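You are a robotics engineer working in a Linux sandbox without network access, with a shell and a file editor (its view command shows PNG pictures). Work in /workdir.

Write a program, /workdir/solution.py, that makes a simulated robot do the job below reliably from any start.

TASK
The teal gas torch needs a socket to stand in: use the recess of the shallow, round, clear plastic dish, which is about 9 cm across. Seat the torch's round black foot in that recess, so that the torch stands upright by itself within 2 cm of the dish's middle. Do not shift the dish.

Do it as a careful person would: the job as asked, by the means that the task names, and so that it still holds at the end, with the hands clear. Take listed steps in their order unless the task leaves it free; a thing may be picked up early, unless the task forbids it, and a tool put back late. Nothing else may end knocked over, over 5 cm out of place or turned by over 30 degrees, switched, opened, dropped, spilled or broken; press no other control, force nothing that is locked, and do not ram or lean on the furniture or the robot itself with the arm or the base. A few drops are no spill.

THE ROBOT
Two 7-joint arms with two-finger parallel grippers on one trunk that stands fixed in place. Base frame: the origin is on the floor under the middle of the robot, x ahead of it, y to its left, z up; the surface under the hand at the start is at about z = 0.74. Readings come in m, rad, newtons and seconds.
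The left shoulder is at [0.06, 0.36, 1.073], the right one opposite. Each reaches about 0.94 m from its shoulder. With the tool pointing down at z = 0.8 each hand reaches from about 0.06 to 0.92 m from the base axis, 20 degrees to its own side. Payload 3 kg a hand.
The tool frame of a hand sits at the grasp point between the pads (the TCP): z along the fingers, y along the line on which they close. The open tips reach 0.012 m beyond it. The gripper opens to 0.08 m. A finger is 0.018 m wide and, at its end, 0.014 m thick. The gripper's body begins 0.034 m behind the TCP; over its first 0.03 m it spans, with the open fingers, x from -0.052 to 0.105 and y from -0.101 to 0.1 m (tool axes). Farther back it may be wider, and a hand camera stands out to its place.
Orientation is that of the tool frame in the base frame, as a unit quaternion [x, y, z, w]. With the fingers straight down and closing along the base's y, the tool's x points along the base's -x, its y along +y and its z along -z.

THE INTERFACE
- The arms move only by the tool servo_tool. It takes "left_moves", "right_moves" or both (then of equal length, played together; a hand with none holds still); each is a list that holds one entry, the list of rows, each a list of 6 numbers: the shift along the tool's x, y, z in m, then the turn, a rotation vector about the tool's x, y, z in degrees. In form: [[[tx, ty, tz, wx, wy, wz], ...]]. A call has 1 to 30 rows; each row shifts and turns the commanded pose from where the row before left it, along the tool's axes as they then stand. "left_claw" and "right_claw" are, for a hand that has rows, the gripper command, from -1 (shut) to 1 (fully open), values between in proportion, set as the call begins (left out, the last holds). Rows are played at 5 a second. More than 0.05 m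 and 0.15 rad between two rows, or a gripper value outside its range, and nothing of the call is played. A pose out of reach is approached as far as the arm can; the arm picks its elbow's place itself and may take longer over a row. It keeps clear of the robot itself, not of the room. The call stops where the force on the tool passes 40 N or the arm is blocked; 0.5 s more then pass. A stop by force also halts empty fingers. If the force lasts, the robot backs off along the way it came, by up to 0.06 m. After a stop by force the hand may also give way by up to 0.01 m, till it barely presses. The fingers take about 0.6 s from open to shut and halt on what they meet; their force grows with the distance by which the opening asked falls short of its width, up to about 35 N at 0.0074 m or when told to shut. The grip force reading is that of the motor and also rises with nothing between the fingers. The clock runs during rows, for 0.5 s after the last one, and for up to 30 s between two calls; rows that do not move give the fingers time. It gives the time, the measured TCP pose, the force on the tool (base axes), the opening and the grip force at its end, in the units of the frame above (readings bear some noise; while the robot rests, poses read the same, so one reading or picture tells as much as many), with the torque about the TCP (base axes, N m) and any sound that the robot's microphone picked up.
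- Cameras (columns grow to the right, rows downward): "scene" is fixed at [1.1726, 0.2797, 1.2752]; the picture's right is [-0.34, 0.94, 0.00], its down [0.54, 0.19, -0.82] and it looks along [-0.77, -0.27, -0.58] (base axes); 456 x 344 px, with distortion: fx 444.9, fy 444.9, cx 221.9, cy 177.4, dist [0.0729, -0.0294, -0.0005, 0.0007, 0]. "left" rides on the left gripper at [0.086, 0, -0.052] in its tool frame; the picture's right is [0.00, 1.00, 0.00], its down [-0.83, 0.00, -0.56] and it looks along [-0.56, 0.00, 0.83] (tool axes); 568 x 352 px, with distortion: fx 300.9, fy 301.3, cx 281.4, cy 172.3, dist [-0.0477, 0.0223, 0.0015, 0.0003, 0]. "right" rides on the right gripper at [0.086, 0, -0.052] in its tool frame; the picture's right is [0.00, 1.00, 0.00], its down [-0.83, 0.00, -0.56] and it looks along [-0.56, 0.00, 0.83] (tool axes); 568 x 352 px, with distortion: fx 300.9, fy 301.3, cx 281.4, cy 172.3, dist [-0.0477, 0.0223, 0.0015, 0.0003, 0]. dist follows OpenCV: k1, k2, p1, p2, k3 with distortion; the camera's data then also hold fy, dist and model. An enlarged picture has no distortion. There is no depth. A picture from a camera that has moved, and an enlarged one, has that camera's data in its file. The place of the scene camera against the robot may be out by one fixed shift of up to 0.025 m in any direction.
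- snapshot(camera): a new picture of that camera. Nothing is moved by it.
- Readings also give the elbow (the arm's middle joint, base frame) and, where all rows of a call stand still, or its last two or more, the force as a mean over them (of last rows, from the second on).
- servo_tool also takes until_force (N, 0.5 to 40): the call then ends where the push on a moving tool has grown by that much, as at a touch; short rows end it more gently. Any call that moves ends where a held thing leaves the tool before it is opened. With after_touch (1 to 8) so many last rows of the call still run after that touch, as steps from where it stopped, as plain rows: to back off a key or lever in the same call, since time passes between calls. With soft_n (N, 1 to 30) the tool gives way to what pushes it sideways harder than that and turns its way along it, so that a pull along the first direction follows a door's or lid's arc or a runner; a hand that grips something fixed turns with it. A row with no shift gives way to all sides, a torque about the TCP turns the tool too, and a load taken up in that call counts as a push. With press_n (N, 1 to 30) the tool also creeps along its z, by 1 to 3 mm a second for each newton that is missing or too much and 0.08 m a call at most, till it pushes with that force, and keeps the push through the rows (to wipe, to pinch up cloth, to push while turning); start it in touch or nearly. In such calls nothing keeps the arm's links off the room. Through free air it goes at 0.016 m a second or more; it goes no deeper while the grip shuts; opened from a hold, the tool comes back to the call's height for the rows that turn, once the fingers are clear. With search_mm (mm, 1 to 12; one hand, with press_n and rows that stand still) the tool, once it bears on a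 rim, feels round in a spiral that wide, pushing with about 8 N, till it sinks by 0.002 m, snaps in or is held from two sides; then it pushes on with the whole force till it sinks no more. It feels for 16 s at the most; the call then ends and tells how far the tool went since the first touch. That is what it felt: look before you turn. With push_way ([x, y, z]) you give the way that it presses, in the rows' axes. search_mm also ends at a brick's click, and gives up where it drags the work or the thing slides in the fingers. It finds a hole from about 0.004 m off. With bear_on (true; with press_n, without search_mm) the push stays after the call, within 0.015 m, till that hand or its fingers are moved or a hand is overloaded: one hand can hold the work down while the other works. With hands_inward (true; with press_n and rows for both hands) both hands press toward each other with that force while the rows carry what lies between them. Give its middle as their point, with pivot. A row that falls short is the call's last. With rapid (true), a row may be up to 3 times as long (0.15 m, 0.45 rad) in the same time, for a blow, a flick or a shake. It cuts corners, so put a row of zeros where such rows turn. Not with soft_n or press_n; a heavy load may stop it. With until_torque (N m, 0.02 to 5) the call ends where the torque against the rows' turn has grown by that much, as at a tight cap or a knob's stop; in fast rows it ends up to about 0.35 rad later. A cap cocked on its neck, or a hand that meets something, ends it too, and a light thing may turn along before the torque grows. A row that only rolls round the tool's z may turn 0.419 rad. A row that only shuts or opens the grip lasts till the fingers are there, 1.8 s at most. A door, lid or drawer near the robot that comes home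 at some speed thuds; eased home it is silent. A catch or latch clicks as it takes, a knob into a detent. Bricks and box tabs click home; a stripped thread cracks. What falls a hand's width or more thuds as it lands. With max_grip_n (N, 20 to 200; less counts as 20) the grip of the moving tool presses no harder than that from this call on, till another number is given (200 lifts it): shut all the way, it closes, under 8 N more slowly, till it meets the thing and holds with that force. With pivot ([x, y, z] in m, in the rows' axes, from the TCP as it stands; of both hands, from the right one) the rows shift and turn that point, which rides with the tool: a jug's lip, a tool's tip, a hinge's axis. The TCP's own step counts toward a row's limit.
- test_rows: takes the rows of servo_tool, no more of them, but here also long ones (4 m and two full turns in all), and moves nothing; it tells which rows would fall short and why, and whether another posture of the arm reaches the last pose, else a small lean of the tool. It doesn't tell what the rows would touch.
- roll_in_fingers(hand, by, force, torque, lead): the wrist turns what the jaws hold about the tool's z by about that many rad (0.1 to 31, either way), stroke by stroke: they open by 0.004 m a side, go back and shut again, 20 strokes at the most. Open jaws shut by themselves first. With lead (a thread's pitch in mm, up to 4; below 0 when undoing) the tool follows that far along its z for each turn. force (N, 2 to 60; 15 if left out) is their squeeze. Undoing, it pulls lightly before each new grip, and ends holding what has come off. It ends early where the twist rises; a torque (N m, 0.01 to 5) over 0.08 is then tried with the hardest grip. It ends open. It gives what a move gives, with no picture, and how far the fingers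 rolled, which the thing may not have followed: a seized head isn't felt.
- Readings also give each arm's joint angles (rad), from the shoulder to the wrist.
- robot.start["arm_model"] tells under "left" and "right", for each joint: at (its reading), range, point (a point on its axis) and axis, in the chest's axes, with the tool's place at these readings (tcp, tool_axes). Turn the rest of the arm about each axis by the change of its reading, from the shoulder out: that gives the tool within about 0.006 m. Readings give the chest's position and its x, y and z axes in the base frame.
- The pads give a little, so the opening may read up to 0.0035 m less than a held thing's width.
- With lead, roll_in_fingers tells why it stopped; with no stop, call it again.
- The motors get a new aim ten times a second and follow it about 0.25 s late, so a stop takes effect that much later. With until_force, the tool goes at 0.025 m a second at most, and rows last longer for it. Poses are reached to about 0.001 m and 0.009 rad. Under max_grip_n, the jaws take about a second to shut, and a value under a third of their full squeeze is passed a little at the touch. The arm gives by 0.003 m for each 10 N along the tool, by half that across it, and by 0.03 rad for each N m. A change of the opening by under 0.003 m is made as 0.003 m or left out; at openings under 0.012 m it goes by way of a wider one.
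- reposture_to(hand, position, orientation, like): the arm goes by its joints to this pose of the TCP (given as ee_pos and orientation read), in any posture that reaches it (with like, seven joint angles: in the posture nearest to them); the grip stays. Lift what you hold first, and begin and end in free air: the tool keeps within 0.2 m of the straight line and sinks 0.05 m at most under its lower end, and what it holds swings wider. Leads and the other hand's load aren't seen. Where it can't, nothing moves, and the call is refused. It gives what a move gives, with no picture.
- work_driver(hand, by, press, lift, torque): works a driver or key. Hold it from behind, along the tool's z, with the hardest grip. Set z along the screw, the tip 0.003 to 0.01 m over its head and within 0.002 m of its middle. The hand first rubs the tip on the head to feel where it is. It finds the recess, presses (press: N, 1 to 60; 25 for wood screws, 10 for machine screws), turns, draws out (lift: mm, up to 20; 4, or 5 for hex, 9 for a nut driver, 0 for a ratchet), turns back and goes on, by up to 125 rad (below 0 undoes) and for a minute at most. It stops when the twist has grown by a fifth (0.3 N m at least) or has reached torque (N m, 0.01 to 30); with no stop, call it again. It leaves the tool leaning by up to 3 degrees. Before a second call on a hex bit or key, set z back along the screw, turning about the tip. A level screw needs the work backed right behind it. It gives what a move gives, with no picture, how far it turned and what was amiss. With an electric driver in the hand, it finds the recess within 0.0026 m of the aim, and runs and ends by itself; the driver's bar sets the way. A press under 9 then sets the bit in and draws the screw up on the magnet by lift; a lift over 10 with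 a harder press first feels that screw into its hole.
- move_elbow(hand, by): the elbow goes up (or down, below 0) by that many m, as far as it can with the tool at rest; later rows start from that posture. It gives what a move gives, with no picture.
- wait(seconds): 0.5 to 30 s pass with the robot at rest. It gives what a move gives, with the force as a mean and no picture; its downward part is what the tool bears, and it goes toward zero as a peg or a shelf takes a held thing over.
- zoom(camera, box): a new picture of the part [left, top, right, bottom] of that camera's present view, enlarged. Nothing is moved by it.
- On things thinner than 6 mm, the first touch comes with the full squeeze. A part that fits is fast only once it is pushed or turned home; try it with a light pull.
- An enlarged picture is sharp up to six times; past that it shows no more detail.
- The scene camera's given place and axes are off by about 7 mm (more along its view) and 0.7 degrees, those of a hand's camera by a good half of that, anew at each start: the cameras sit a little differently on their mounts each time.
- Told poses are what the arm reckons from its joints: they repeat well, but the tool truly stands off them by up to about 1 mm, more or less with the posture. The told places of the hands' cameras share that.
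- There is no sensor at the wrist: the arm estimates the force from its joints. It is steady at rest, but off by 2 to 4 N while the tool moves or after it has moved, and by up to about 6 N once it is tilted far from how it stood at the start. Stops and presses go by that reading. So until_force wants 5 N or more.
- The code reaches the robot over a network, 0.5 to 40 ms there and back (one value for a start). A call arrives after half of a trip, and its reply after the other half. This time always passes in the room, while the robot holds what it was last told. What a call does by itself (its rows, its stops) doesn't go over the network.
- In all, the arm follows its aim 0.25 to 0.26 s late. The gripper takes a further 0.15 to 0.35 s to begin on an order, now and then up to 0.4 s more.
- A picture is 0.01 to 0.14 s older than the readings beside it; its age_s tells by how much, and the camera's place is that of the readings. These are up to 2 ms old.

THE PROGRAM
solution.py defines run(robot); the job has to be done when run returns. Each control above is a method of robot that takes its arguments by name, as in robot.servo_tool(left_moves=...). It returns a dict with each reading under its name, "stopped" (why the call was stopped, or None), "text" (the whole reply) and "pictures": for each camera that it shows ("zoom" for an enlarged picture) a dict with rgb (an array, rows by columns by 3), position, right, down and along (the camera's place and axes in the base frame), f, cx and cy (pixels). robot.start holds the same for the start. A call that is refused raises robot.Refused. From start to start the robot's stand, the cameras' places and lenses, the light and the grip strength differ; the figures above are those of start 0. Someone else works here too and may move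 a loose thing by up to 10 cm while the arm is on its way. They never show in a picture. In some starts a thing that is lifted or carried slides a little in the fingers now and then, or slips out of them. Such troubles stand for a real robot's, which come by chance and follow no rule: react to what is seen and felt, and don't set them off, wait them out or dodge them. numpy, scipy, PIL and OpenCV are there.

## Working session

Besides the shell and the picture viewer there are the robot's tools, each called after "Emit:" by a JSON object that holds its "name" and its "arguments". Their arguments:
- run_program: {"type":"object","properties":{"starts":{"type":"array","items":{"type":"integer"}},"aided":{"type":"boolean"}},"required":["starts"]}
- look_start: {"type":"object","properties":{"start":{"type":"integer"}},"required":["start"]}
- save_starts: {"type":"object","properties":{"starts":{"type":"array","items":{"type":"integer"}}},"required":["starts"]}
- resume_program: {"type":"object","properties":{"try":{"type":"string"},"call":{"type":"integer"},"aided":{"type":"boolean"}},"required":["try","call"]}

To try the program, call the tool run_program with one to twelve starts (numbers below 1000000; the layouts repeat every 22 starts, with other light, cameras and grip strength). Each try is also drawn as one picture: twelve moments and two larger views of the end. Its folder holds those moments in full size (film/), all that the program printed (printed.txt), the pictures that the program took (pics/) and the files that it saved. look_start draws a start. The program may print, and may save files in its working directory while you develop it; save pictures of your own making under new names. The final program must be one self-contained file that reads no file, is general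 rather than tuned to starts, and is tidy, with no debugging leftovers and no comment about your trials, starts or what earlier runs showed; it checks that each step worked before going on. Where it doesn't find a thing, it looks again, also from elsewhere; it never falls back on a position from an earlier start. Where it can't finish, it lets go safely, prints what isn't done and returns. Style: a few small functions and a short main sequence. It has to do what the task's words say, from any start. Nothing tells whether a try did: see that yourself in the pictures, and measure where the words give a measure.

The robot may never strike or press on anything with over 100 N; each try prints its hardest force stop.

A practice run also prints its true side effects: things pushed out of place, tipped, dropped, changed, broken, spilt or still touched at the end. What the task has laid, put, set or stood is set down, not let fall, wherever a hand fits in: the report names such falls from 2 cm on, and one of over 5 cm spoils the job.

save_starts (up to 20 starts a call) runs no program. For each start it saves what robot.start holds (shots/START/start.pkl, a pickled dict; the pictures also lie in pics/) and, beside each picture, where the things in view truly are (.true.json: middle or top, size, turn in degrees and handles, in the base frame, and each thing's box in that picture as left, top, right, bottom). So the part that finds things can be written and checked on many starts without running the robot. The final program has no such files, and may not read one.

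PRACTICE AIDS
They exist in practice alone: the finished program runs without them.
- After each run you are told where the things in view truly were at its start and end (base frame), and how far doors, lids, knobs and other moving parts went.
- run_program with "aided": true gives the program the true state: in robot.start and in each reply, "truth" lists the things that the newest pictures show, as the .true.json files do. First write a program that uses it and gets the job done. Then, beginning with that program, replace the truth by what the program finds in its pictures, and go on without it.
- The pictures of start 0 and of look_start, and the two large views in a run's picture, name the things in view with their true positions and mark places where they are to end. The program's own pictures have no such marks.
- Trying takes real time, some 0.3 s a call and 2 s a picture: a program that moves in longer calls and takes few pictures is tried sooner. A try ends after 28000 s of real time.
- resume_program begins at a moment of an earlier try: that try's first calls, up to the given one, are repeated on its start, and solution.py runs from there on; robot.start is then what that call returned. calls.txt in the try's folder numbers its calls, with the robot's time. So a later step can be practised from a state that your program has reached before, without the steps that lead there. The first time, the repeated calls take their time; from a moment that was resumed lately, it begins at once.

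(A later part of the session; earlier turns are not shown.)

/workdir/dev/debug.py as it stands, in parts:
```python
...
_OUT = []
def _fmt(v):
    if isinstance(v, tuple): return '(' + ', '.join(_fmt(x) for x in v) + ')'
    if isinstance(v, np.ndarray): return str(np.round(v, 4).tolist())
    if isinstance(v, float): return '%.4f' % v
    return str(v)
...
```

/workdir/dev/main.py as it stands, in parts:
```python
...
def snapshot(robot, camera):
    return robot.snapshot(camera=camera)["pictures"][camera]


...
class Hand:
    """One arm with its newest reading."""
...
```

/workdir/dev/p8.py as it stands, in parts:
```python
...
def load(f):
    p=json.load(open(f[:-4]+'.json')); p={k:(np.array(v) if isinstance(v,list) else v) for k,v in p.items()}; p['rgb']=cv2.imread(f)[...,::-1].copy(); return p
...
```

View /workdir/dev/s.png

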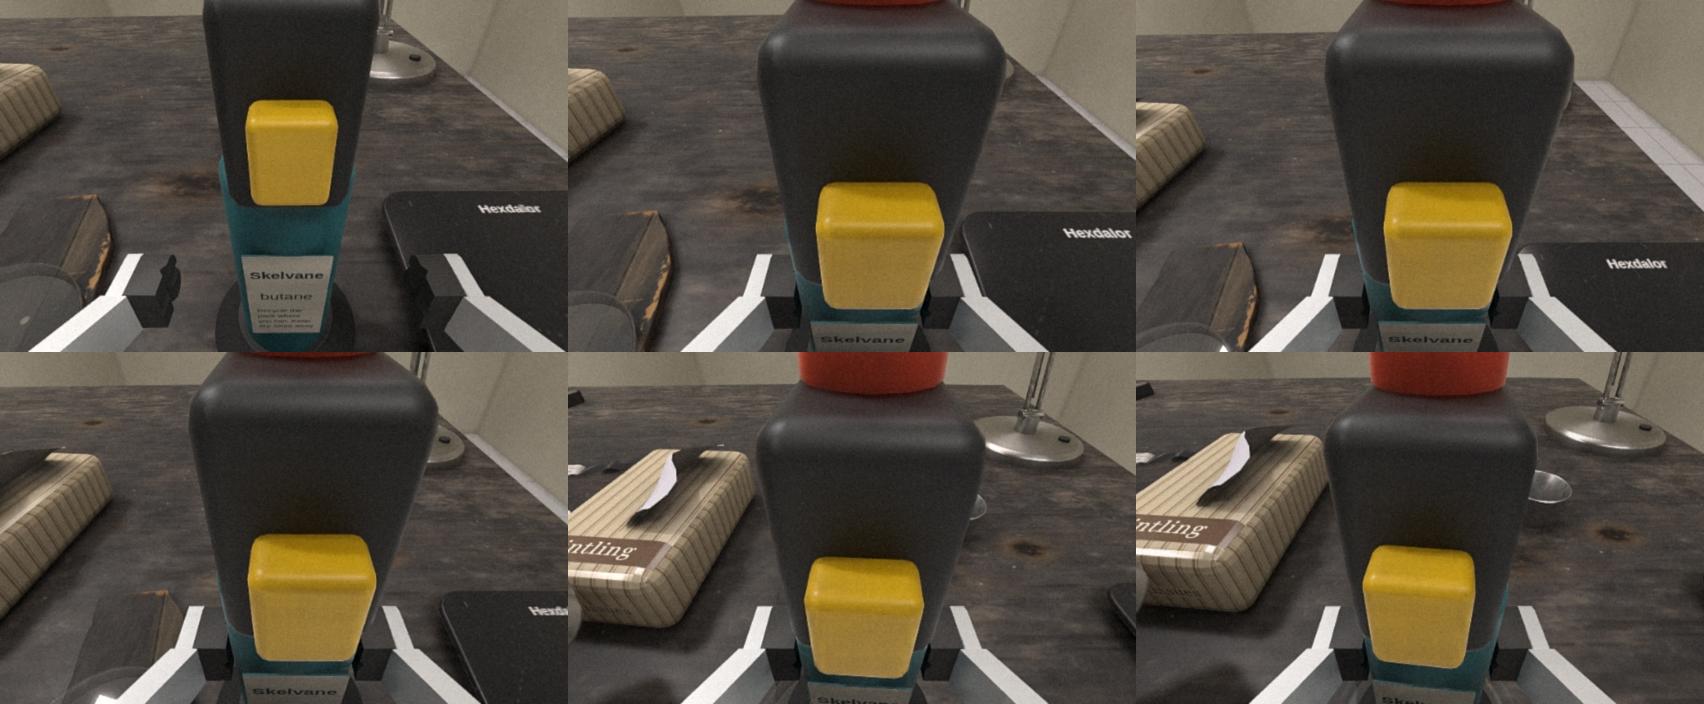

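View /workdir/runs/020_start205/film.png

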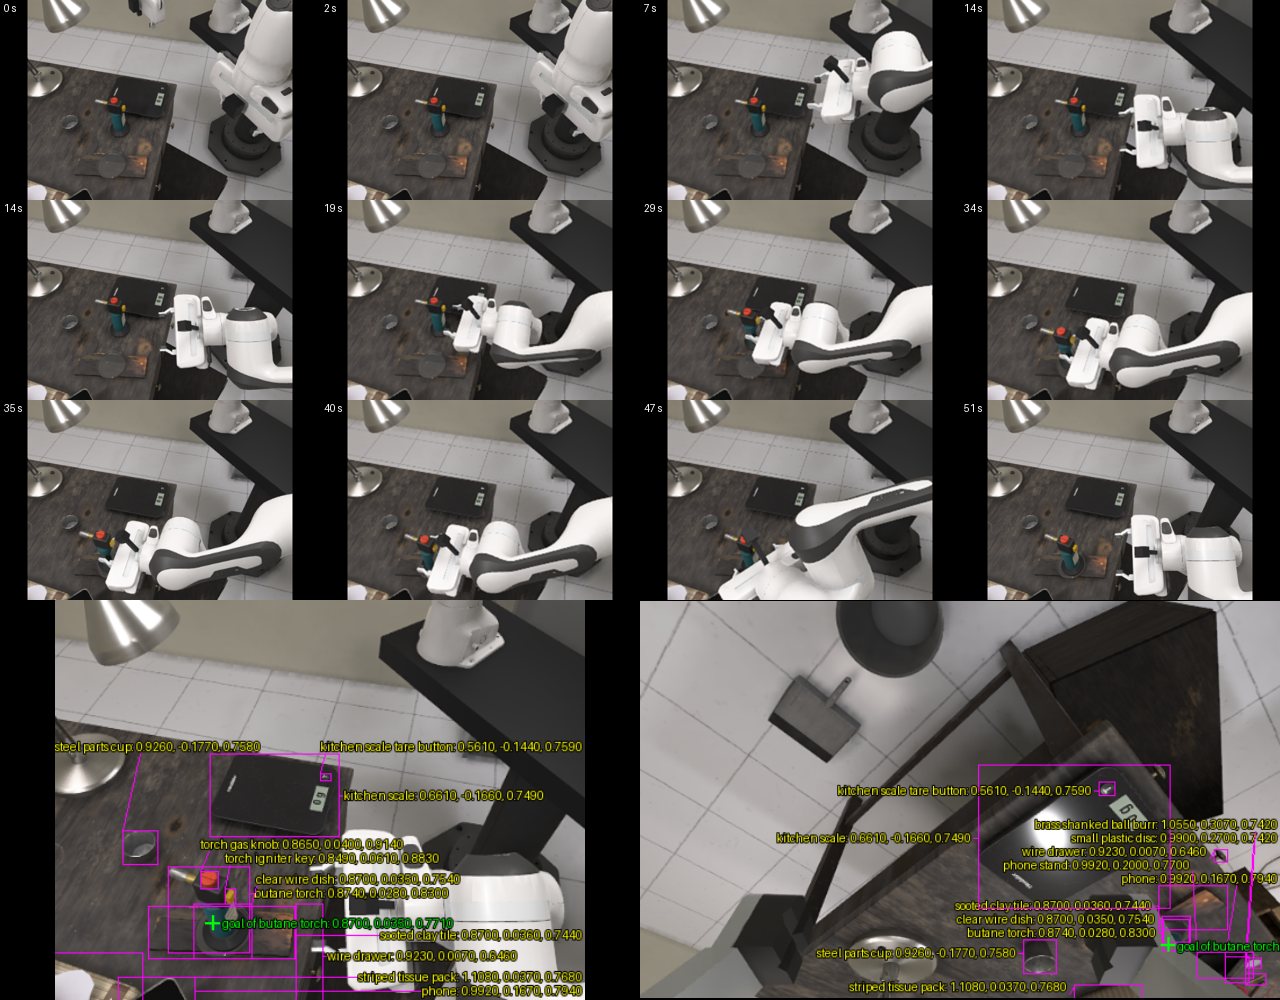

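```bash
cd /workdir; cmp solution.py dev/main.py && echo same; cat solution.py
```

```text
same
"""Stand the teal gas torch in the recess of the clear dish.

The left hand measures torch and dish with its camera, takes the torch by its body with level
fingers, carries it low over the rim and sets it down by feel. It then measures both again, and
repeats the move until the torch is seen to be seated.
"""
from collections import namedtuple
from contextlib import suppress

import cv2
import numpy as np
from scipy.optimize import least_squares
from scipy.spatial.transform import Rotation

UP = np.array([0.0, 0.0, 1.0])
BENCH_Z = 0.74

# The things (m). Heights on the torch count from its sole.
KNOB_HEIGHT, KNOB_RADIUS = 0.162, 0.012   # red gas knob, on the torch's axis
KEY_HEIGHT, KEY_REACH = 0.133, 0.035      # yellow igniter key, on the side of the head
HEAD_RADIUS, BODY_WIDTH, FOOT_RADIUS = 0.022, 0.040, 0.036
FLOOR_EDGE, RIM_EDGE = (0.0421, 0.0), (0.0448, 0.0085)   # the dish: radius, height over floor
RED, YELLOW, TEAL = (5, 14, 100), (45, 14, 105), (187, 18, 75)   # hue, tolerance, least saturation

# The robot (m, degrees).
CAMERA_PLACE, CAMERA_SIGHT = np.array([0.086, 0, -0.052]), np.array([-0.56, 0, 0.83])
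RIGHT_HAND_PARK = np.array([0.42, -0.33, 1.05])
CAMERA_UP_POSTURE = [-0.3, 0.9, 0.7, 1.8, 2.2, 0.6, -0.2]
EASY_HEADING = -45   # level fingers, camera up: the left wrist has most room pointing this way
VIEWS = [(0, 70, 0, 0.33), (-40, 55, 0, 0.27),   # swing, tilt, roll, distance
         (-15, 62, 25, 0.27), (10, 80, -25, 0.27)]
SEARCH_SPOTS = [(0.75, 0.0), (0.75, 0.25), (0.75, -0.15)]

# The move (m, degrees).
GRIP_HEIGHT, GRIP_TILT, GRIP_DEPTH = 0.074, 85, 0.003
APPROACH = [(0.14, 0.05), (0.09, 0.01), (0.045, 0), (0.018, 0)]   # behind and above the grip
CARRY_HEIGHT, CARRY_STEP, MAX_SLIDE, RETREAT = 0.022, 0.01, 0.012, 0.09
ATTEMPTS = 10

Layout = namedtuple("Layout", "knob key dish")
Hold = namedtuple("Hold", "axes ahead key_over_sole")


class Setback(Exception):
    """A step did not work out."""


# ---------------------------------------------------------------- pictures

def camera_axes(pic):
    return np.column_stack([pic["right"], pic["down"], pic["along"]])


def lens(pic):
    matrix = [[pic["f"], 0, pic["cx"]], [0, pic.get("fy", pic["f"]), pic["cy"]], [0, 0, 1]]
    return np.array(matrix, float), np.array(pic.get("dist", np.zeros(5)), float)


def project(pic, points):
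    """The pixels at which points of the base frame show."""
    local = (points - pic["position"]) @ camera_axes(pic)
    x, y = (np.clip(local[..., i] / np.maximum(local[..., 2], 1e-3), -1.5, 1.5) for i in (0, 1))
    matrix, (k1, k2, p1, p2, k3) = lens(pic)
    r2 = x * x + y * y
    gain = 1 + r2 * (k1 + r2 * (k2 + r2 * k3))
    bent = [x * gain + 2 * p1 * x * y + p2 * (r2 + 2 * x * x),
            y * gain + 2 * p2 * x * y + p1 * (r2 + 2 * y * y)]
    return np.stack(bent, -1) * np.diag(matrix)[:2] + matrix[:2, 2]


def on_plane(pic, pixel, point, normal=UP):
    """Where a pixel's line of sight meets the plane through a point."""
    x, y = cv2.undistortPoints(np.array([[pixel]], float), *lens(pic)).ravel()
    ray = camera_axes(pic) @ [x, y, 1]
    return pic["position"] + ray * ((point - pic["position"]) @ normal) / (ray @ normal)


def sample(image, pixels, outside):
    rows = pixels.reshape(-1, *pixels.shape[-2:]).astype(np.float32)
    values = cv2.remap(image.astype(np.float32), rows, None, cv2.INTER_LINEAR, borderValue=outside)
    return values.reshape(pixels.shape[:-1])


def colour_mask(pic, colour):
    hsv = cv2.cvtColor(cv2.GaussianBlur(pic["rgb"], (0, 0), 0.7), cv2.COLOR_RGB2HSV_FULL)
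    hue, tolerance, saturation = colour
    off_hue = np.abs((hsv[..., 0] * (360 / 256) - hue + 180) % 360 - 180)
    return np.uint8((off_hue < tolerance) & (hsv[..., 1] > saturation) & (hsv[..., 2] > 20))


def patches(pic, colour):
    """The pixels (column, row) of each patch of a colour, the largest first."""
    _, labels, stats, _ = cv2.connectedComponentsWithStats(colour_mask(pic, colour))
    order = 1 + np.argsort(-stats[1:, cv2.CC_STAT_AREA])
    return [np.argwhere(labels == i)[:, ::-1] for i in order if stats[i, cv2.CC_STAT_AREA] >= 25]


def is_cut_off(pic, patch):
    return patch.min() < 1 or (patch.max(0) > np.array(pic["rgb"].shape[1::-1]) - 2).any()


def snapshot(robot, camera):
    return robot.snapshot(camera=camera)["pictures"][camera]


def close_up(robot, camera, pic, point, radius=0.06):
    """An enlarged picture round a point, or None if that is out of view."""
    middle, size = project(pic, point), np.array(pic["rgb"].shape[1::-1])
    if (middle < 0).any() or (middle > size).any():
        return None
    half = pic["f"] * radius / np.linalg.norm(point - pic["position"])
    box = [*np.maximum(middle - half, 0), *np.minimum(middle + half, size)]
    return robot.zoom(camera=camera, box=[int(edge) for edge in box])["pictures"]["zoom"]


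# ---------------------------------------------------------------- finding the things

def find_knob(pic):
    """The gas knob: a red patch of the right size with the teal body under it."""
    teal = cv2.dilate(colour_mask(pic, TEAL), np.ones((9, 9)))
    best, best_share = None, 0.25
    for patch in patches(pic, RED):
        knob = on_plane(pic, patch.mean(0), (BENCH_Z + KNOB_HEIGHT) * UP)
        size = np.sqrt(len(patch) / np.pi) / pic["f"] * ((knob - pic["position"]) @ pic["along"])
        body = knob - np.linspace(0.055, 0.14, 20)[:, None, None] * UP + BODY_WIDTH / 2 * spokes(12)
        share = sample(teal, project(pic, body), 0).mean()
        if 0.6 < size / KNOB_RADIUS < 1.5 and share > best_share and not is_cut_off(pic, patch):
            best, best_share = knob, share
    return best


def find_key(pic, knob):
    """The igniter key: a yellow patch just under the knob."""
    for patch in patches(pic, YELLOW):
        key = on_plane(pic, patch.mean(0), knob - (KNOB_HEIGHT - KEY_HEIGHT) * UP)
        if np.linalg.norm((key - knob)[:2]) < 2 * KEY_REACH:
            return key
    return None


def brightness(pic, blur):
    return np.log(cv2.GaussianBlur(pic["rgb"].astype(np.float32).mean(2), (0, 0), blur) + 8)


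def spokes(count):
    angles = np.linspace(0, 2 * np.pi, count, endpoint=False)
    return np.column_stack([np.cos(angles), np.sin(angles), np.zeros(count)])


def grid(middle, half, step):
    x, y = np.meshgrid(*[np.arange(-half, half + step / 2, step)] * 2)
    return middle + np.column_stack([x.ravel(), y.ravel(), np.zeros(x.size)])


def dish_score(pic, image, centres, gap, count, edges=(FLOOR_EDGE, RIM_EDGE)):
    """How well the dish's edges, faintly paler on the inside, fit at each centre (1 at best)."""
    steps = []
    for radius, height in edges:
        inside, outside = (
            sample(image, project(pic, centres[:, None] + height * UP + r * spokes(count)), np.nan)
            for r in (radius - gap, radius + gap))
        steps.append(np.nan_to_num(np.tanh((inside - outside) / 0.05)))
    return np.mean(steps, axis=(0, 2))


def fit_dish(pic, centre):
    """Score and middle of the dish in a close-up, coarse to fine; its size gives the range."""
    image = brightness(pic, 1.2)
    for half, step, depth, gap, count in ((0.012, 0.001, 0.06, 0.001, 36),
                                          (0.0012, 0.0003, 0.02, 0.0006, 90),
                                          (0.0003, 0.0001, 0.006, 0.0005, 120)):
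        centres = np.concatenate([grid(centre + stretch * (centre - pic["position"]), half, step)
                                  for stretch in np.linspace(-depth, depth, 7)])
        scores = dish_score(pic, image, centres, gap, count)
        centre = centres[scores.argmax()]
    return scores.max(), centre


def dish_guesses(pic, around):
    """The places on the bench that look most like the dish, the likeliest first."""
    centres = grid(np.array([*around[:2], BENCH_Z + 0.01]), 0.25, 0.0028)
    scores = dish_score(pic, brightness(pic, 0.7), centres, 0.002, 40, [FLOOR_EDGE])
    for _ in range(5):
        best = centres[scores.argmax()]
        yield best
        scores[np.linalg.norm(centres - best, axis=1) < 0.02] = -1


def find_dish(robot, camera, pic, around, last_seen=None):
    """The middle of the dish's floor, borne out by a close-up."""
    for guesses in ([] if last_seen is None else [last_seen], dish_guesses(pic, around)):
        for guess in guesses:
            zoomed = close_up(robot, camera, pic, guess)
            score, centre = (0, None) if zoomed is None else fit_dish(zoomed, guess)
            if score > (0.5 if guess is last_seen else 0.6):
                return centre
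    return None


def triangulate(sightings):
    """The layout, and the error of the camera's mount, that best explain all sightings."""
    scatter = Layout(knob=0.0003, key=0.002, dish=0.0005)

    def misfit(unknowns):
        shift, turn, layout = unknowns[:3], unknowns[3:6], unknowns[6:].reshape(3, 3)
        terms = [shift / 0.004, turn / 0.007]
        for place, axes, seen in sightings:
            for name, thing, point, spread in zip(Layout._fields, layout, seen, scatter):
                if point is not None:
                    sight = Rotation.from_rotvec(axes @ turn).apply(point - place)
                    way, offset = sight / np.linalg.norm(sight), thing - place - axes @ shift
                    terms.append(np.cross(offset, way) / spread)
                    if name == "dish":
                        terms.append([(offset - sight) @ way / 0.0015])
        return np.concatenate(terms)

    start = []
    for name in Layout._fields:
        points = [getattr(seen, name) for _, _, seen in sightings]
        points = [point for point in points if point is not None]
        if len(points) < 3:
            raise Setback(f"the {name} was not seen from enough sides")
        start.extend(np.mean(points, axis=0))
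    fit = least_squares(misfit, [0] * 6 + start)
    if np.abs(fit.fun).max() > 6:
        raise Setback("the views do not agree with each other")
    return Layout(*fit.x[6:].reshape(3, 3)), fit.x[:6]


# ---------------------------------------------------------------- the hands

def level_way(heading):
    return np.array([np.cos(np.radians(heading)), np.sin(np.radians(heading)), 0])


def tool_axes(heading, tilt, roll=0):
    """Fingers tilted from straight down toward a heading; with no roll the camera is on top."""
    return Rotation.from_euler("ZYZ", [heading, 180 - tilt, 180 + roll], degrees=True).as_matrix()


class Hand:
    """One arm with its newest reading."""

    def __init__(self, robot, side):
        self.robot, self.side, self.reading = robot, side, robot.start
        self.mount_error = np.zeros(6)

    @property
    def place(self):
        return np.array(self.reading[self.side + "_ee_pos"])

    @property
    def axes(self):
        return Rotation.from_quat(self.reading[self.side + "_orientation"]).as_matrix()

    def play(self, rows, **options):
        self.reading = self.robot.servo_tool(**{self.side + "_moves": [rows]}, **options)

    def rows_to(self, place, axes, step=0.03):
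        """Rows that lead to a pose in a straight line."""
        way = self.axes.T @ (place - self.place)
        turn = Rotation.from_matrix(self.axes.T @ axes).as_rotvec()
        count = int(max(np.linalg.norm(way) / step, np.linalg.norm(turn) / 0.12)) + 1
        return [[*map(float, Rotation.from_rotvec(-turn * i / count).apply(way) / count),
                 *map(float, np.degrees(turn) / count)] for i in range(count)]

    def is_too_far(self, place, axes):
        reply = self.robot.test_rows(**{self.side + "_moves": [self.rows_to(place, axes)]})
        return "stretched" in reply["text"]

    def move(self, place, axes, step=0.03, **options):
        """Go to a pose; tell whether the hand got there."""
        rows = self.rows_to(place, axes, step)
        for first in range(0, len(rows), 30):
            self.play(rows[first:first + 30], **options)
            if self.reading["stopped"]:
                return False
        off_angle = Rotation.from_matrix(self.axes.T @ axes).magnitude()
        return np.linalg.norm(self.place - place) < 0.004 and off_angle < 0.04

    def reach(self, place, axes, step=0.03):
        if not self.move(place, axes, step):
            raise Setback(f"the {self.side} hand was stopped or fell short")

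    def swing(self, place, axes):
        """Go by the joints, into the posture that lets the fingers lie level, camera up."""
        self.reading = self.robot.reposture_to(
            hand=self.side, position=place.tolist(),
            orientation=Rotation.from_matrix(axes).as_quat().tolist(), like=CAMERA_UP_POSTURE)

    def claw(self, command):
        """Set the gripper; gives the opening."""
        self.play([[0] * 6] * 5, **{self.side + "_claw": command})
        return self.reading[self.side + "_width"]

    def look(self):
        """A picture from the hand's camera, corrected for the error of its mount."""
        pic = dict(snapshot(self.robot, self.side))
        turn = Rotation.from_rotvec(self.axes @ self.mount_error[3:])
        pic["right"], pic["down"], pic["along"] = turn.apply(camera_axes(pic).T)
        pic["position"] = pic["position"] + self.axes @ self.mount_error[:3]
        return pic


# ---------------------------------------------------------------- the steps

def view_pose(aim, swing, tilt, roll, distance):
    """The pose from which the hand's camera looks at a spot just over the bench."""
    axes = tool_axes(EASY_HEADING + swing, tilt, roll)
    middle = np.array([*aim[:2], BENCH_Z + 0.06])
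    return middle - axes @ (CAMERA_PLACE + distance * CAMERA_SIGHT), axes


def swing_over_torch(hand, attempt):
    """Bring the hand over the torch if a camera shows it, else over each part of the bench."""
    turn = attempt % len(SEARCH_SPOTS)
    knobs = (find_knob(snapshot(hand.robot, camera)) for camera in ("left", "scene", "right"))
    aim = next((knob for knob in knobs if knob is not None), SEARCH_SPOTS[turn])
    place, axes = view_pose(aim, *VIEWS[0])
    hand.swing(place + (0.08 + 0.03 * turn) * UP, axes)
    return aim


def survey(hand, aim, last_dish):
    """Measure torch and dish from several sides, stepping back where one of them does not show."""
    sightings = []
    for swing, tilt, roll, distance in VIEWS:
        for step_back in (0, 0.07, 0.14):
            hand.move(*view_pose(aim, swing, tilt, roll, distance + step_back))
            if hand.reading["stopped"]:
                raise Setback("the hand was stopped on its way to a view")
            pic = snapshot(hand.robot, hand.side)
            knob, dish = find_knob(pic), find_dish(hand.robot, hand.side, pic, aim, last_dish)
            last_dish = last_dish if dish is None else dish
            if knob is not None:
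                aim = knob if last_dish is None else (knob + last_dish) / 2
                if dish is not None:
                    break
        key = None if knob is None else find_key(pic, knob)
        sightings.append((pic["position"], hand.axes, Layout(knob, key, dish)))
    layout, hand.mount_error = triangulate(sightings)
    return layout


def is_seated(layout):
    """The knob is plumb over the dish's middle, as high as with the sole flat on the floor."""
    offset = layout.knob - layout.dish - KNOB_HEIGHT * UP
    return np.linalg.norm(offset[:2]) < 0.007 and abs(offset[2]) < 0.004


def is_clear(point, dish):
    """The torch's foot, standing under this point, does not touch the dish."""
    return np.linalg.norm((point - dish)[:2]) > FOOT_RADIUS + RIM_EDGE[0] + 0.005


def dish_from_afar(robot, dish):
    """Where the fixed camera sees the dish, or None if its view is not clear."""
    pic = snapshot(robot, "scene")
    seen = find_dish(robot, "scene", pic, dish)
    return None if seen is None else on_plane(pic, project(pic, seen), dish)


def key_top(hand, pic, ahead):
    """Height of the key's upper edge on the torch in the hand."""
    key = next(iter(patches(pic, YELLOW)), [])
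    if len(key) < 1500:
        raise Setback("the torch is not in the hand")
    level = pic["rgb"][key[:, 1], key[:, 0], 0]
    key = key[level > np.median(level) / 2]   # leaves out the key's dim glow on the head
    column = np.median(key[:, 0])
    row = key[np.abs(key[:, 0] - column) < 5, 1].min()
    return on_plane(pic, (column, row), hand.place + (GRIP_DEPTH - HEAD_RADIUS) * ahead, ahead)[2]


def sole_z(hand, hold):
    """Height of the held torch's sole: by the key, or by the knob once that has sunk into view."""
    pic = hand.look()
    knob = next(iter(patches(pic, RED)), [])
    if len(knob) < 1500 or is_cut_off(pic, knob):
        return key_top(hand, pic, hold.ahead) - hold.key_over_sole
    axis = hand.place + GRIP_DEPTH * hold.ahead
    return on_plane(pic, knob.mean(0), axis, hold.ahead)[2] - KNOB_HEIGHT


def take(hand, layout):
    """Close the fingers on the torch's body from the key's side, watching that it stays put."""
    facing = np.degrees(np.arctan2(*(layout.knob - layout.key)[1::-1]))
    heading = np.clip(EASY_HEADING, facing - 20, facing + 20)
    axes, ahead = tool_axes(heading, GRIP_TILT), level_way(heading)
    sole = layout.knob - KNOB_HEIGHT * UP
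    place = sole + GRIP_HEIGHT * UP - GRIP_DEPTH * ahead
    if hand.is_too_far(place, axes):
        raise Setback("the torch stands out of reach")
    for gap, rise in APPROACH:
        hand.reach(place - gap * ahead + rise * UP, axes, step=0.015)
        pic = hand.look()
        seen = [on_plane(pic, patch.mean(0), layout.key, ahead) for patch in patches(pic, YELLOW)]
        if not any(np.linalg.norm(key - layout.key) < 0.007 for key in seen):
            raise Setback("the torch is no longer where it was seen")
    hand.reach(place, axes, step=0.01)
    if abs(hand.claw(-1) - BODY_WIDTH) > 0.005:
        raise Setback("the fingers did not close on the torch's body")
    return Hold(axes, ahead, key_top(hand, hand.look(), ahead) - sole[2])


def carry(hand, hold, goal, height):
    """Lift the sole to a height and bring it over the goal, making up for small slides."""
    start, end = hand.place[:2], (goal - GRIP_DEPTH * hold.ahead)[:2]
    first_grip = None
    for x, y in np.linspace(start, end, int(np.linalg.norm(end - start) / CARRY_STEP) + 2):
        grip = hand.place[2] - sole_z(hand, hold)
        first_grip = first_grip or grip
        if grip > first_grip + MAX_SLIDE:
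            raise Setback("the torch slipped in the fingers")
        hand.reach(np.array([x, y, height + grip]), hold.axes, step=0.012)


def lower(hand, hold, level, goal=None):
    """Lower the torch by feel; tell whether its sole came to rest at that level."""
    x, y, _ = hand.place if goal is None else goal - GRIP_DEPTH * hold.ahead
    for _ in range(2):
        hand.move(np.array([x, y, level + GRIP_HEIGHT - 0.006]), hold.axes, 0.003, until_force=7)
        if abs(sole_z(hand, hold) - level) < 0.0045:
            return True
    return False


def put_back(hand, hold, home, dish):
    """Stand the torch on the bench again: on the spot if that is free, else where it stood."""
    for _ in range(3):
        with suppress(Setback):
            if is_clear(hand.place, dish) and lower(hand, hold, home[2]):
                return
            sole = sole_z(hand, hold)
            beside_dish = sole < dish[2] - 0.004   # the foot may reach under it: draw it away level
            carry(hand, hold, home, sole + 0.001 if beside_dish else dish[2] + CARRY_HEIGHT)
    lower(hand, hold, home[2])


def move_torch(hand, layout, home):
    """Bring the torch into the dish; after a setback, stand it on the bench again."""
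    before = dish_from_afar(hand.robot, layout.dish)
    hold = take(hand, layout)
    try:
        if not is_clear(layout.knob, layout.dish):
            raise Setback("the torch stood on the dish's rim")
        carry(hand, hold, layout.dish, layout.dish[2] + CARRY_HEIGHT)
        now = None if before is None else dish_from_afar(hand.robot, layout.dish)
        if now is not None and np.linalg.norm(now - before) > 0.005:
            raise Setback("the dish is no longer where it was seen")
        if not lower(hand, hold, layout.dish[2], layout.dish):
            raise Setback("the foot did not come to rest on the dish's floor")
    except Setback:
        put_back(hand, hold, home, layout.dish)
        raise


def let_go(hand):
    """Open the fingers and draw them back level, clear of the torch."""
    for _ in range(3):
        if hand.claw(1) > BODY_WIDTH + 0.03:
            break
    ahead = hand.axes[:, 2] * [1, 1, 0]
    hand.move(hand.place - RETREAT * ahead, hand.axes, step=0.015)


def run(robot):
    Hand(robot, "right").move(RIGHT_HAND_PARK, tool_axes(0, 0, 180))
    hand = Hand(robot, "left")
    aim = dish = home = None
    for attempt in range(ATTEMPTS + 1):   # the last round only looks
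        try:
            around = swing_over_torch(hand, attempt) if aim is None else aim
            aim = None   # if the survey fails, the next round searches afresh
            layout = survey(hand, around, dish)
            aim, dish = (layout.knob + layout.dish) / 2, layout.dish
            if is_seated(layout):
                print("Done: the torch stands in the dish.")
                return
            if home is None or is_clear(layout.knob, dish):
                home = layout.knob - KNOB_HEIGHT * UP
            if attempt < ATTEMPTS:
                try:
                    move_torch(hand, layout, home)
                finally:
                    let_go(hand)
        except (Setback, robot.Refused) as trouble:
            print(f"Attempt {attempt + 1}: {trouble}.")
    print("Not done: the torch was not seen to stand in the dish.")
```

```bash
cd /workdir; cat dev/debug.py; cat dev/p16.py; cat dev/mkinj.py; ls runs | tail -15
```

```text
# ---- development logging
import time as _time
_OUT = []
def _fmt(v):
    if isinstance(v, tuple): return '(' + ', '.join(_fmt(x) for x in v) + ')'
    if isinstance(v, np.ndarray): return str(np.round(v, 4).tolist())
    if isinstance(v, float): return '%.4f' % v
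    return str(v)
def _wrap(name):
    f = globals()[name]
    def g(*a, **k):
        try:
            r = f(*a, **k)
        except Exception as e:
            _OUT.append(f'{name} raised {e!r}'); raise
        extra = ''
        if a and isinstance(a[0], Hand):
            h = a[0]; extra = f" | t={h.reading['clock']} tcp={_fmt(h.place)} w={h.reading['left_width']} stop={bool(h.reading['stopped'])}"
            if name in ('take', 'survey'): extra += f" q={h.reading['left_joint angles']}"
        _OUT.append(f'{name} -> {_fmt(r if name != "take" else (r.ahead, r.key_over_sole))}{extra}')
        return r
    globals()[name] = g
for _n in 'swing_over_torch fit_dish triangulate survey take sole_z lower carry is_seated dish_from_afar put_back'.split(): _wrap(_n)
_run = run
def run(robot):
    try:
        _run(robot)
    finally:
        open('out.txt', 'w').write('\n'.join(_OUT) + '\n')
from p8 import *
import sys
fs=sorted(glob.glob(f'../runs/{sys.argv[1]}/pics/*left.png')); ims=[]
for f in fs:
    p=load(f); k=patches(p,YELLOW)
    if k and len(k[0])>1500:
        k=k[0]; print(f[-12:],np.round(p['position']*1000),len(k),k.mean(0),k.min(0),k.max(0)); ims.append(p['rgb'][...,::-1])
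sel=[ims[i] for i in (2,3,5,len(ims)//2,-2,-1)]
cv2.imwrite('s.png',np.vstack([np.hstack(sel[:3]),np.hstack(sel[3:])]))
import pickle,sys,numpy as np
def build(table):
    keys={tuple(np.round(pickle.load(open(f'/workdir/shots/{n}/start.pkl','rb'))['left_ee_pos'],3).tolist()):v for n,v in table.items()}
    src=open('/workdir/dev/main.py').read()+open('/workdir/dev/debug.py').read()+f'\n_TABLE={keys!r}\n'+open('/workdir/dev/inject.py').read()
    open('/workdir/solution.py','w').write(src)
build(eval(sys.argv[1]))
019_start23
019_start24
019_start25
020_start200
020_start201
020_start202
020_start203
020_start204
020_start205
020_start206
020_start207
020_start208
020_start209
020_start210
020_start211
```

```bash
cd /workdir/dev; python p16.py 020_start205; echo; python p16.py 020_start204 | tail -20;  python p16.py 020_start205 >/dev/null; cat ../runs/020_start205/calls.txt | tail -60; ls ../runs/020_start205
```

```text
025_left.png [686.  21. 913.] 2292 [288.   63.4] [267  36] [309  92]
028_left.png [719. -10. 904.] 5087 [296.9  96.2] [265  56] [331 138]
030_left.png [738. -29. 903.] 9766 [290.4 148.8] [243  84] [338 206]
033_left.png [750. -43. 904.] 16554 [308.9 233.4] [246 145] [377 307]
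034_left.png [750. -43. 904.] 16533 [308.8 233.4] [246 146] [377 307]
037_left.png [749. -43. 938.] 16443 [308.7 233.9] [246 148] [377 307]
039_left.png [757. -34. 939.] 16488 [308.7 233.6] [246 146] [377 307]
041_left.png [761. -28. 940.] 16574 [308.8 233.4] [246 146] [377 307]
043_left.png [768. -21. 940.] 16639 [308.9 233. ] [246 144] [377 307]
045_left.png [774. -12. 939.] 16448 [308.8 234. ] [246 148] [377 307]
047_left.png [780.  -4. 940.] 16541 [308.8 233.4] [246 144] [377 307]
049_left.png [784.   1. 940.] 16449 [308.8 233.8] [246 146] [376 307]
052_left.png [792.  10. 939.] 14700 [304.6 246.7] [244 165] [369 316]
054_left.png [796.  17. 942.] 14326 [295.2 254.3] [234 173] [356 324]
056_left.png [802.  25. 943.] 14226 [295.2 254.6] [234 173] [356 324]
058_left.png [808.  33. 944.] 14443 [295.4 253.7] [234 172] [356 324]
060_left.png [815.  39. 945.] 14283 [295.1 254.3] [234 171] [356 324]
062_left.png [820.  47. 943.] 14329 [295.3 254.1] [235 172] [356 324]
064_left.png [826.  56. 944.] 14335 [295.3 254.1] [234 172] [356 324]
067_left.png [832.  61. 944.] 14389 [295.3 253.8] [235 169] [356 324]
076_left.png [838.  70. 924.] 13488 [283.9 243.8] [225 164] [340 314]

030_left.png [647.  58. 900.] 4571 [292.5  84.1] [262  46] [324 124]
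033_left.png [667.  40. 900.] 7978 [302.9 140.8] [262  89] [347 192]
036_left.png [680.  26. 901.] 13911 [311.7 209.7] [256 131] [374 278]
037_left.png [680.  26. 901.] 13884 [311.8 209.9] [256 131] [374 278]
040_left.png [680.  26. 935.] 13516 [311.9 211.7] [256 138] [373 278]
042_left.png [686.  33. 934.] 13818 [311.8 210.3] [256 132] [374 278]
044_left.png [691.  41. 935.] 13719 [311.8 210.5] [255 132] [373 278]
046_left.png [698.  48. 935.] 13554 [311.9 211.6] [256 137] [374 278]
048_left.png [703.  56. 935.] 13601 [311.9 211.4] [256 134] [373 278]
050_left.png [708.  63. 935.] 13577 [312.  211.4] [256 136] [373 278]
052_left.png [715.  72. 934.] 13679 [311.8 210.8] [256 135] [373 278]
055_left.png [721.  78. 935.] 13608 [312.  211.2] [256 136] [374 278]
057_left.png [726.  85. 934.] 13599 [311.9 211.2] [256 137] [373 278]
059_left.png [732.  93. 935.] 13699 [312.  210.7] [256 135] [374 278]
061_left.png [737. 101. 935.] 13521 [311.9 211.5] [256 137] [373 278]
063_left.png [743. 108. 934.] 13588 [311.9 211.1] [256 137] [373 278]
065_left.png [750. 117. 936.] 13559 [311.9 211.5] [256 139] [373 278]
067_left.png [754. 123. 934.] 13515 [311.9 211.6] [256 135] [373 278]
070_left.png [761. 131. 935.] 13595 [311.9 211.2] [256 136] [373 278]
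079_left.png [767. 138. 914.] 13625 [312.  211.1] [256 136] [373 278]
25 18.7 s snapshot
26 19.6 s servo_tool
27 19.6 s snapshot
28 20.6 s servo_tool
29 22.7 s servo_tool
30 22.7 s snapshot
31 22.7 s snapshot
32 23.8 s servo_tool
33 23.8 s snapshot
34 24.8 s servo_tool
35 24.8 s snapshot
36 25.5 s servo_tool
37 25.5 s snapshot
38 26.3 s servo_tool
39 26.3 s snapshot
40 27.0 s servo_tool
41 27.0 s snapshot
42 27.8 s servo_tool
43 27.8 s snapshot
44 28.6 s servo_tool
45 28.6 s snapshot
46 29.3 s servo_tool
47 29.3 s snapshot
48 30.1 s servo_tool
49 30.1 s snapshot
50 30.8 s servo_tool
51 30.8 s snapshot
52 31.5 s servo_tool
53 31.5 s snapshot
54 32.3 s servo_tool
55 32.3 s snapshot
56 33.0 s servo_tool
57 33.0 s snapshot
58 33.7 s servo_tool
59 33.7 s snapshot
60 34.5 s servo_tool
61 34.5 s snapshot
62 35.2 s servo_tool
63 35.2 s snapshot
64 35.5 s zoom
65 35.6 s zoom
66 35.6 s zoom
67 35.7 s zoom
68 35.8 s zoom
69 38.5 s servo_tool
70 38.5 s snapshot
71 40.5 s servo_tool
72 42.2 s servo_tool
73 44.0 s servo_tool
74 44.0 s snapshot
75 44.0 s zoom
76 46.6 s servo_tool
77 46.7 s snapshot
78 46.7 s zoom
79 48.3 s servo_tool
80 48.3 s snapshot
81 48.3 s zoom
82 51.0 s servo_tool
83 51.0 s snapshot
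84 51.0 s zoom
calls.txt
film
film.png
pics
printed.txt
solution.py
```

View /workdir/dev/s.png

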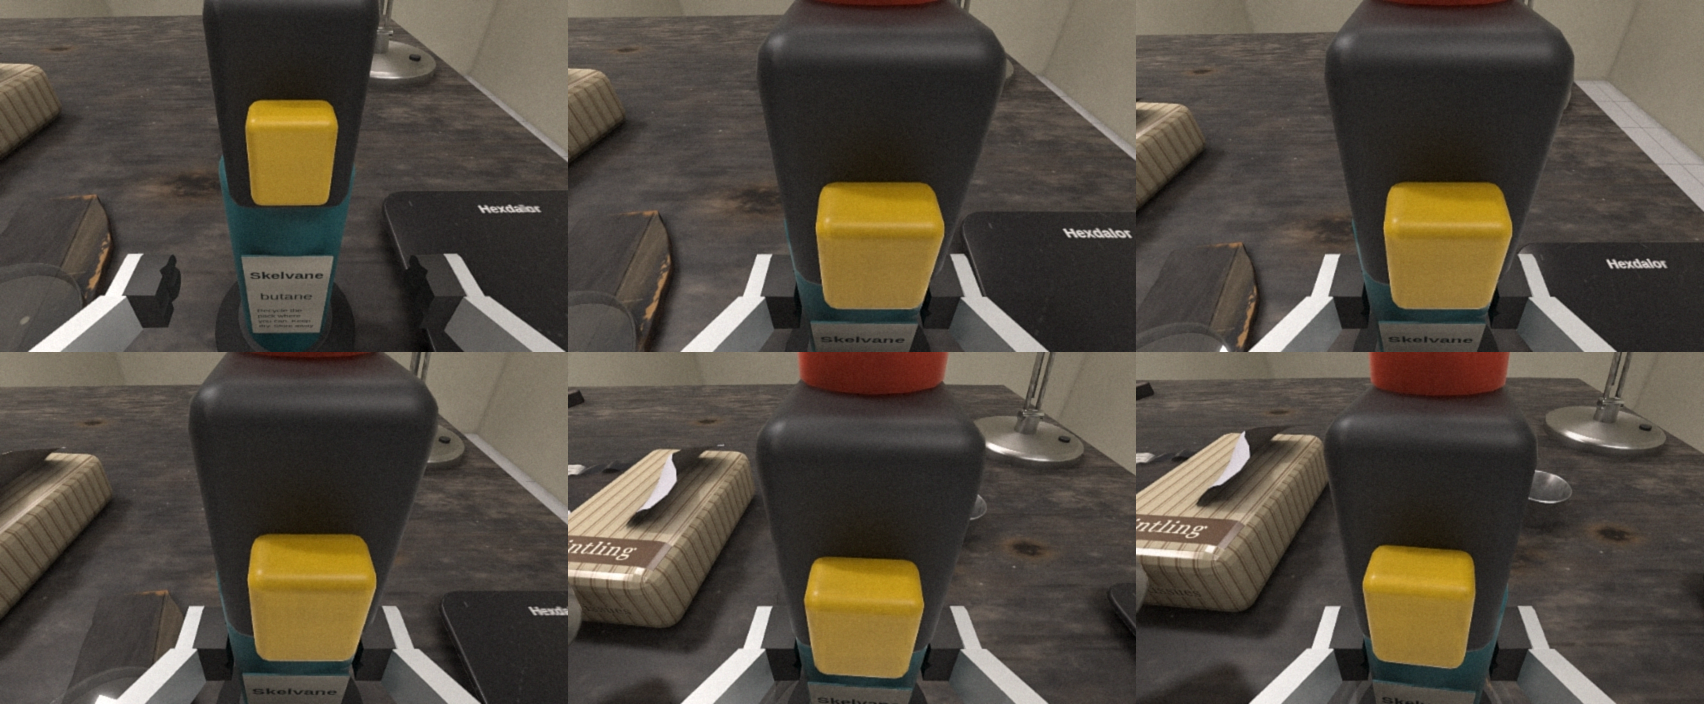

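```bash
cd /workdir; cat dev/inject.py | head -60; cat > dev/truthlog.py <<'EOF'


_look = Hand.look
def _look2(self):
    reply = self.robot.snapshot(camera=self.side)
    t = reply.get("truth")
    pic = _look(self)
    if t:
        items = t if isinstance(t, list) else [t]
        _OUT.append(f"TRUTH t={self.reading['clock']} tcp={_fmt(self.place)} F={self.reading['left_wrist_force']} " + repr(t)[:1500])
    return pic
Hand.look = _look2
EOF
python - <<'EOF'
import json,glob
f=sorted(glob.glob('/workdir/shots/0/**/*.true.json',recursive=True))
print(f); print(json.dumps(json.load(open(f[0])))[:1500])
EOF
```

```text
_ST=dict(n=0,survey=0,fault=None,holding=False)
def _truth(r):
    out=[]
    for x in r.get('truth',[]):
        if x['name'] in('butane torch','clear wire dish','sooted clay tile','torch gas knob'): out.append(f"{x['name'][-5:]} {x['centre']} y{x.get('yaw')} t{x.get('tilt')}")
    return '; '.join(out)
_reach=Hand.reach
def _reach2(self,place,axes,step=0.03):
    f=_ST['fault']
    if step==0.012:
        _ST['n']+=1
        if f[0]=='slack' and _ST['n'] in f[1:]:
            self.play([[0]*6],left_claw=0.06); _OUT.append('SLACK '+_truth(self.reading))
            self.play([[0]*6],left_claw=-1)
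    _reach(self,place,axes,step)
    if step==0.012: _OUT.append('   T '+_truth(self.reading))
Hand.reach=_reach2
_sv=survey
def survey(hand,aim,dish):
    r=_sv(hand,aim,dish); f=_ST['fault']; _ST['survey']+=1; _OUT.append('   T '+_truth(hand.reading))
    if _ST['survey']==1:
        if f[0]=='torch': r=Layout(r.knob+f[1],r.key+f[1],r.dish)
        if f[0]=='dish': r=Layout(r.knob,r.key,r.dish+f[1])
        if f[0]=='move':
            goal=r.knob+f[1]
            for _ in range(3):
                h=take(hand,r)
                try:
                    carry(hand,h,goal,r.dish[2]+CARRY_HEIGHT); break
                except Setback as e:
                    print('injector:',e); lower(hand,h,0.74); let_go(hand); r=_sv(hand,aim,r.dish)
            ax=Rotation.from_euler('z',f[2],degrees=True).as_matrix()@h.axes; hand.move(hand.place,ax)
            hand.move(hand.place-0.045*UP,ax,0.003,until_force=7); let_go(hand)
            hand.move(*view_pose(aim,*VIEWS[0])); hand.move(*view_pose(aim,*VIEWS[3])); _OUT.append('MOVED '+_truth(hand.reading))
    return r
_run2=run
def run(robot):
    p=np.array(robot.start['left_ee_pos']); _ST['fault']=_TABLE[min(_TABLE,key=lambda k:np.linalg.norm(p-k))]
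    print(_ST['fault']); _run2(robot)
['/workdir/shots/0/pics/000_left.true.json', '/workdir/shots/0/pics/000_right.true.json', '/workdir/shots/0/pics/000_scene.true.json']
{"time_s": 0.0, "things": [{"name": "butane torch", "centre": [0.723, -0.016, 0.818], "size": [0.072, 0.098, 0.156], "yaw": -135.0, "tilt": 0, "foot_top_z": [0.74, 0.896], "box": [-10, 112, 114, 242]}, {"name": "clear wire dish", "centre": [0.799, 0.106, 0.754], "size": [0.09, 0.089, 0.011], "yaw": -135.0, "tilt": 0, "foot_top_z": [0.749, 0.76], "box": [146, 165, 209, 217]}, {"name": "torch gas knob", "centre": [0.713, -0.006, 0.901], "handles": [[0.713, -0.006, 0.902]], "moves": "turns", "axis": [0.0, 0.0, 1.0], "pivot": [0.713, -0.006, 0.896], "now": 0.0, "shut_open": [0.0, 120.0], "box": [-10, 205, 12, 228]}, {"name": "kitchen scale", "centre": [0.59, -0.095, 0.749], "size": [0.17, 0.22, 0.018], "yaw": -135.0, "tilt": 0, "foot_top_z": [0.74, 0.758], "box": [-10, -7, 72, 147]}, {"name": "kitchen scale tare button", "centre": [0.491, -0.073, 0.759], "handles": [[0.491, -0.073, 0.761]], "moves": "slides", "axis": [0.0, 0.0, -1.0], "now": -0.0, "shut_open": [0.0, 0.002]}, {"name": "torch igniter key", "centre": [0.694, 0.013, 0.871], "handles": [[0.691, 0.016, 0.871]], "moves": "slides", "axis": [0.71, -0.71, 0.0], "now": -0.0, "shut_open": [0.0, 0.005], "box": [14, 171, 42, 192]}, {"name": "desk lamp", "centre": [0.814, -0.304, 0.968], "size": [0.17, 0.374, 0.456], "yaw": -135.0, "tilt": 0, "foot_top_z": [0.74, 1.196]}, {"name": "sooted clay tile", "centre": [0.799, 0.106, 0.744], "size": [0.224, 0.105, 0.009], "yaw": -45.0, "tilt": 0, "foot_top_z": [0.74, 0.749], "box": [139
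```

```bash
cd /workdir; cat > dev/truthlog.py <<'EOF'


def _truth(r):
    return '; '.join(f"{x['name'][-5:]} {x['centre']} y{x.get('yaw')} t{x.get('tilt')} {x.get('foot_top_z','')} {x.get('pivot','')}" for x in r.get('truth', [])
                     if x['name'] in ('butane torch', 'clear wire dish', 'torch gas knob', 'torch igniter key'))
_play = Hand.play
def _play2(self, rows, **o):
    _play(self, rows, **o)
    if self.side == 'left':
        _OUT.append(f"  T t={self.reading['clock']} tcp={_fmt(self.place)} F={self.reading['left_wrist_force']} w={self.reading['left_width']} " + _truth(self.reading))
Hand.play = _play2
EOF
cat dev/main.py dev/debug.py dev/truthlog.py > solution.py
```

```text
(no output)
```

Emit:
{"name": "run_program", "arguments": {"starts": [205], "aided": true}}

```text
start 205: the program ran to its end; ended at 82 s after 117 calls; force stops 0; side effects: none; picture: runs/021_start205/film.png
truly, at the start (base frame, m): butane torch middle [0.794, -0.087, 0.818], turned -135.0 degrees; clear wire dish middle [0.87, 0.036, 0.754], turned -135.0 degrees; kitchen scale tare button middle [0.561, -0.144, 0.759], slid to -0.0 (shut 0.0, open 0.002); kitchen scale middle [0.661, -0.166, 0.749], turned -135.0 degrees; torch gas knob middle [0.783, -0.076, 0.901], turned to 0.0 degrees (shut 0.0, open 120.0); torch igniter key middle [0.765, -0.057, 0.871], slid to -0.0 (shut 0.0, open 0.005); end drawer middle [0.75, -0.168, 0.646], slid to 0.0 (shut 0.0, open 0.32); desk lamp middle [0.884, -0.375, 0.968], turned -135.0 degrees; sooted clay tile middle [0.87, 0.036, 0.744], turned -45.0 degrees
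truly, at the end (base frame, m): butane torch middle [0.881, 0.026, 0.83], turned -135.0 degrees; clear wire dish middle [0.87, 0.036, 0.754], turned -135.0 degrees; torch igniter key middle [0.851, 0.055, 0.883], slid to -0.0 (shut 0.0, open 0.005); torch gas knob middle [0.87, 0.036, 0.914], turned to 0.0 degrees (shut 0.0, open 120.0); sooted clay tile middle [0.87, 0.036, 0.744], turned -45.0 degrees; phone middle [0.992, 0.167, 0.794], turned -177.0 degrees; phone stand middle [0.992, 0.2, 0.77], turned -177.0 degrees; small plastic disc middle [0.99, 0.27, 0.742], turned -135.0 degrees; wire drawer middle [0.923, 0.007, 0.646], slid to 0.0 (shut 0.0, open 0.32); kitchen scale middle [0.661, -0.166, 0.749], turned -135.0 degrees; balled tissue middle [1.081, 0.192, 0.749]; brass shanked ball burr middle [1.055, 0.307, 0.742], turned -135.0 degrees; kitchen scale tare button middle [0.561, -0.144, 0.759], slid to -0.0 (shut 0.0, open 0.002); striped tissue pack middle [1.108, 0.037, 0.768]; steel parts cup middle [0.926, -0.177, 0.758], turned -135.0 degrees; brass sheet middle [1.099, 0.253, 0.74], turned -135.0 degrees
truly, parts that move: kitchen scale tare button slides from 0 (shut) to 2 (open) mm: -0 at the start, -0 to -0 on the way, -0 at the end; torch gas knob turns from 0 (shut) to 120 (open) degrees: 0 at the start, 0 to 0 on the way, 0 at the end; torch igniter key slides from 0 (shut) to 5 (open) mm: -0 at the start, -0 to -0 on the way, -0 at the end; end drawer slides from 0 (shut) to 320 (open) mm: 0 at the start, 0 to 0 on the way, 0 at the end; wire drawer slides from 0 (shut) to 320 (open) mm: 0 at the start, 0 to 0 on the way, 0 at the end; upper side drawer slides from 0 (shut) to 320 (open) mm: 45 at the start, 45 to 45 on the way, 45 at the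 end; desk lamp switch slides from 0 (shut) to 2 (open) mm: -0 at the start, -0 to -0 on the way, -0 at the end
Attempt 1: the torch slipped in the fingers.
Done: the torch stands in the dish.
```

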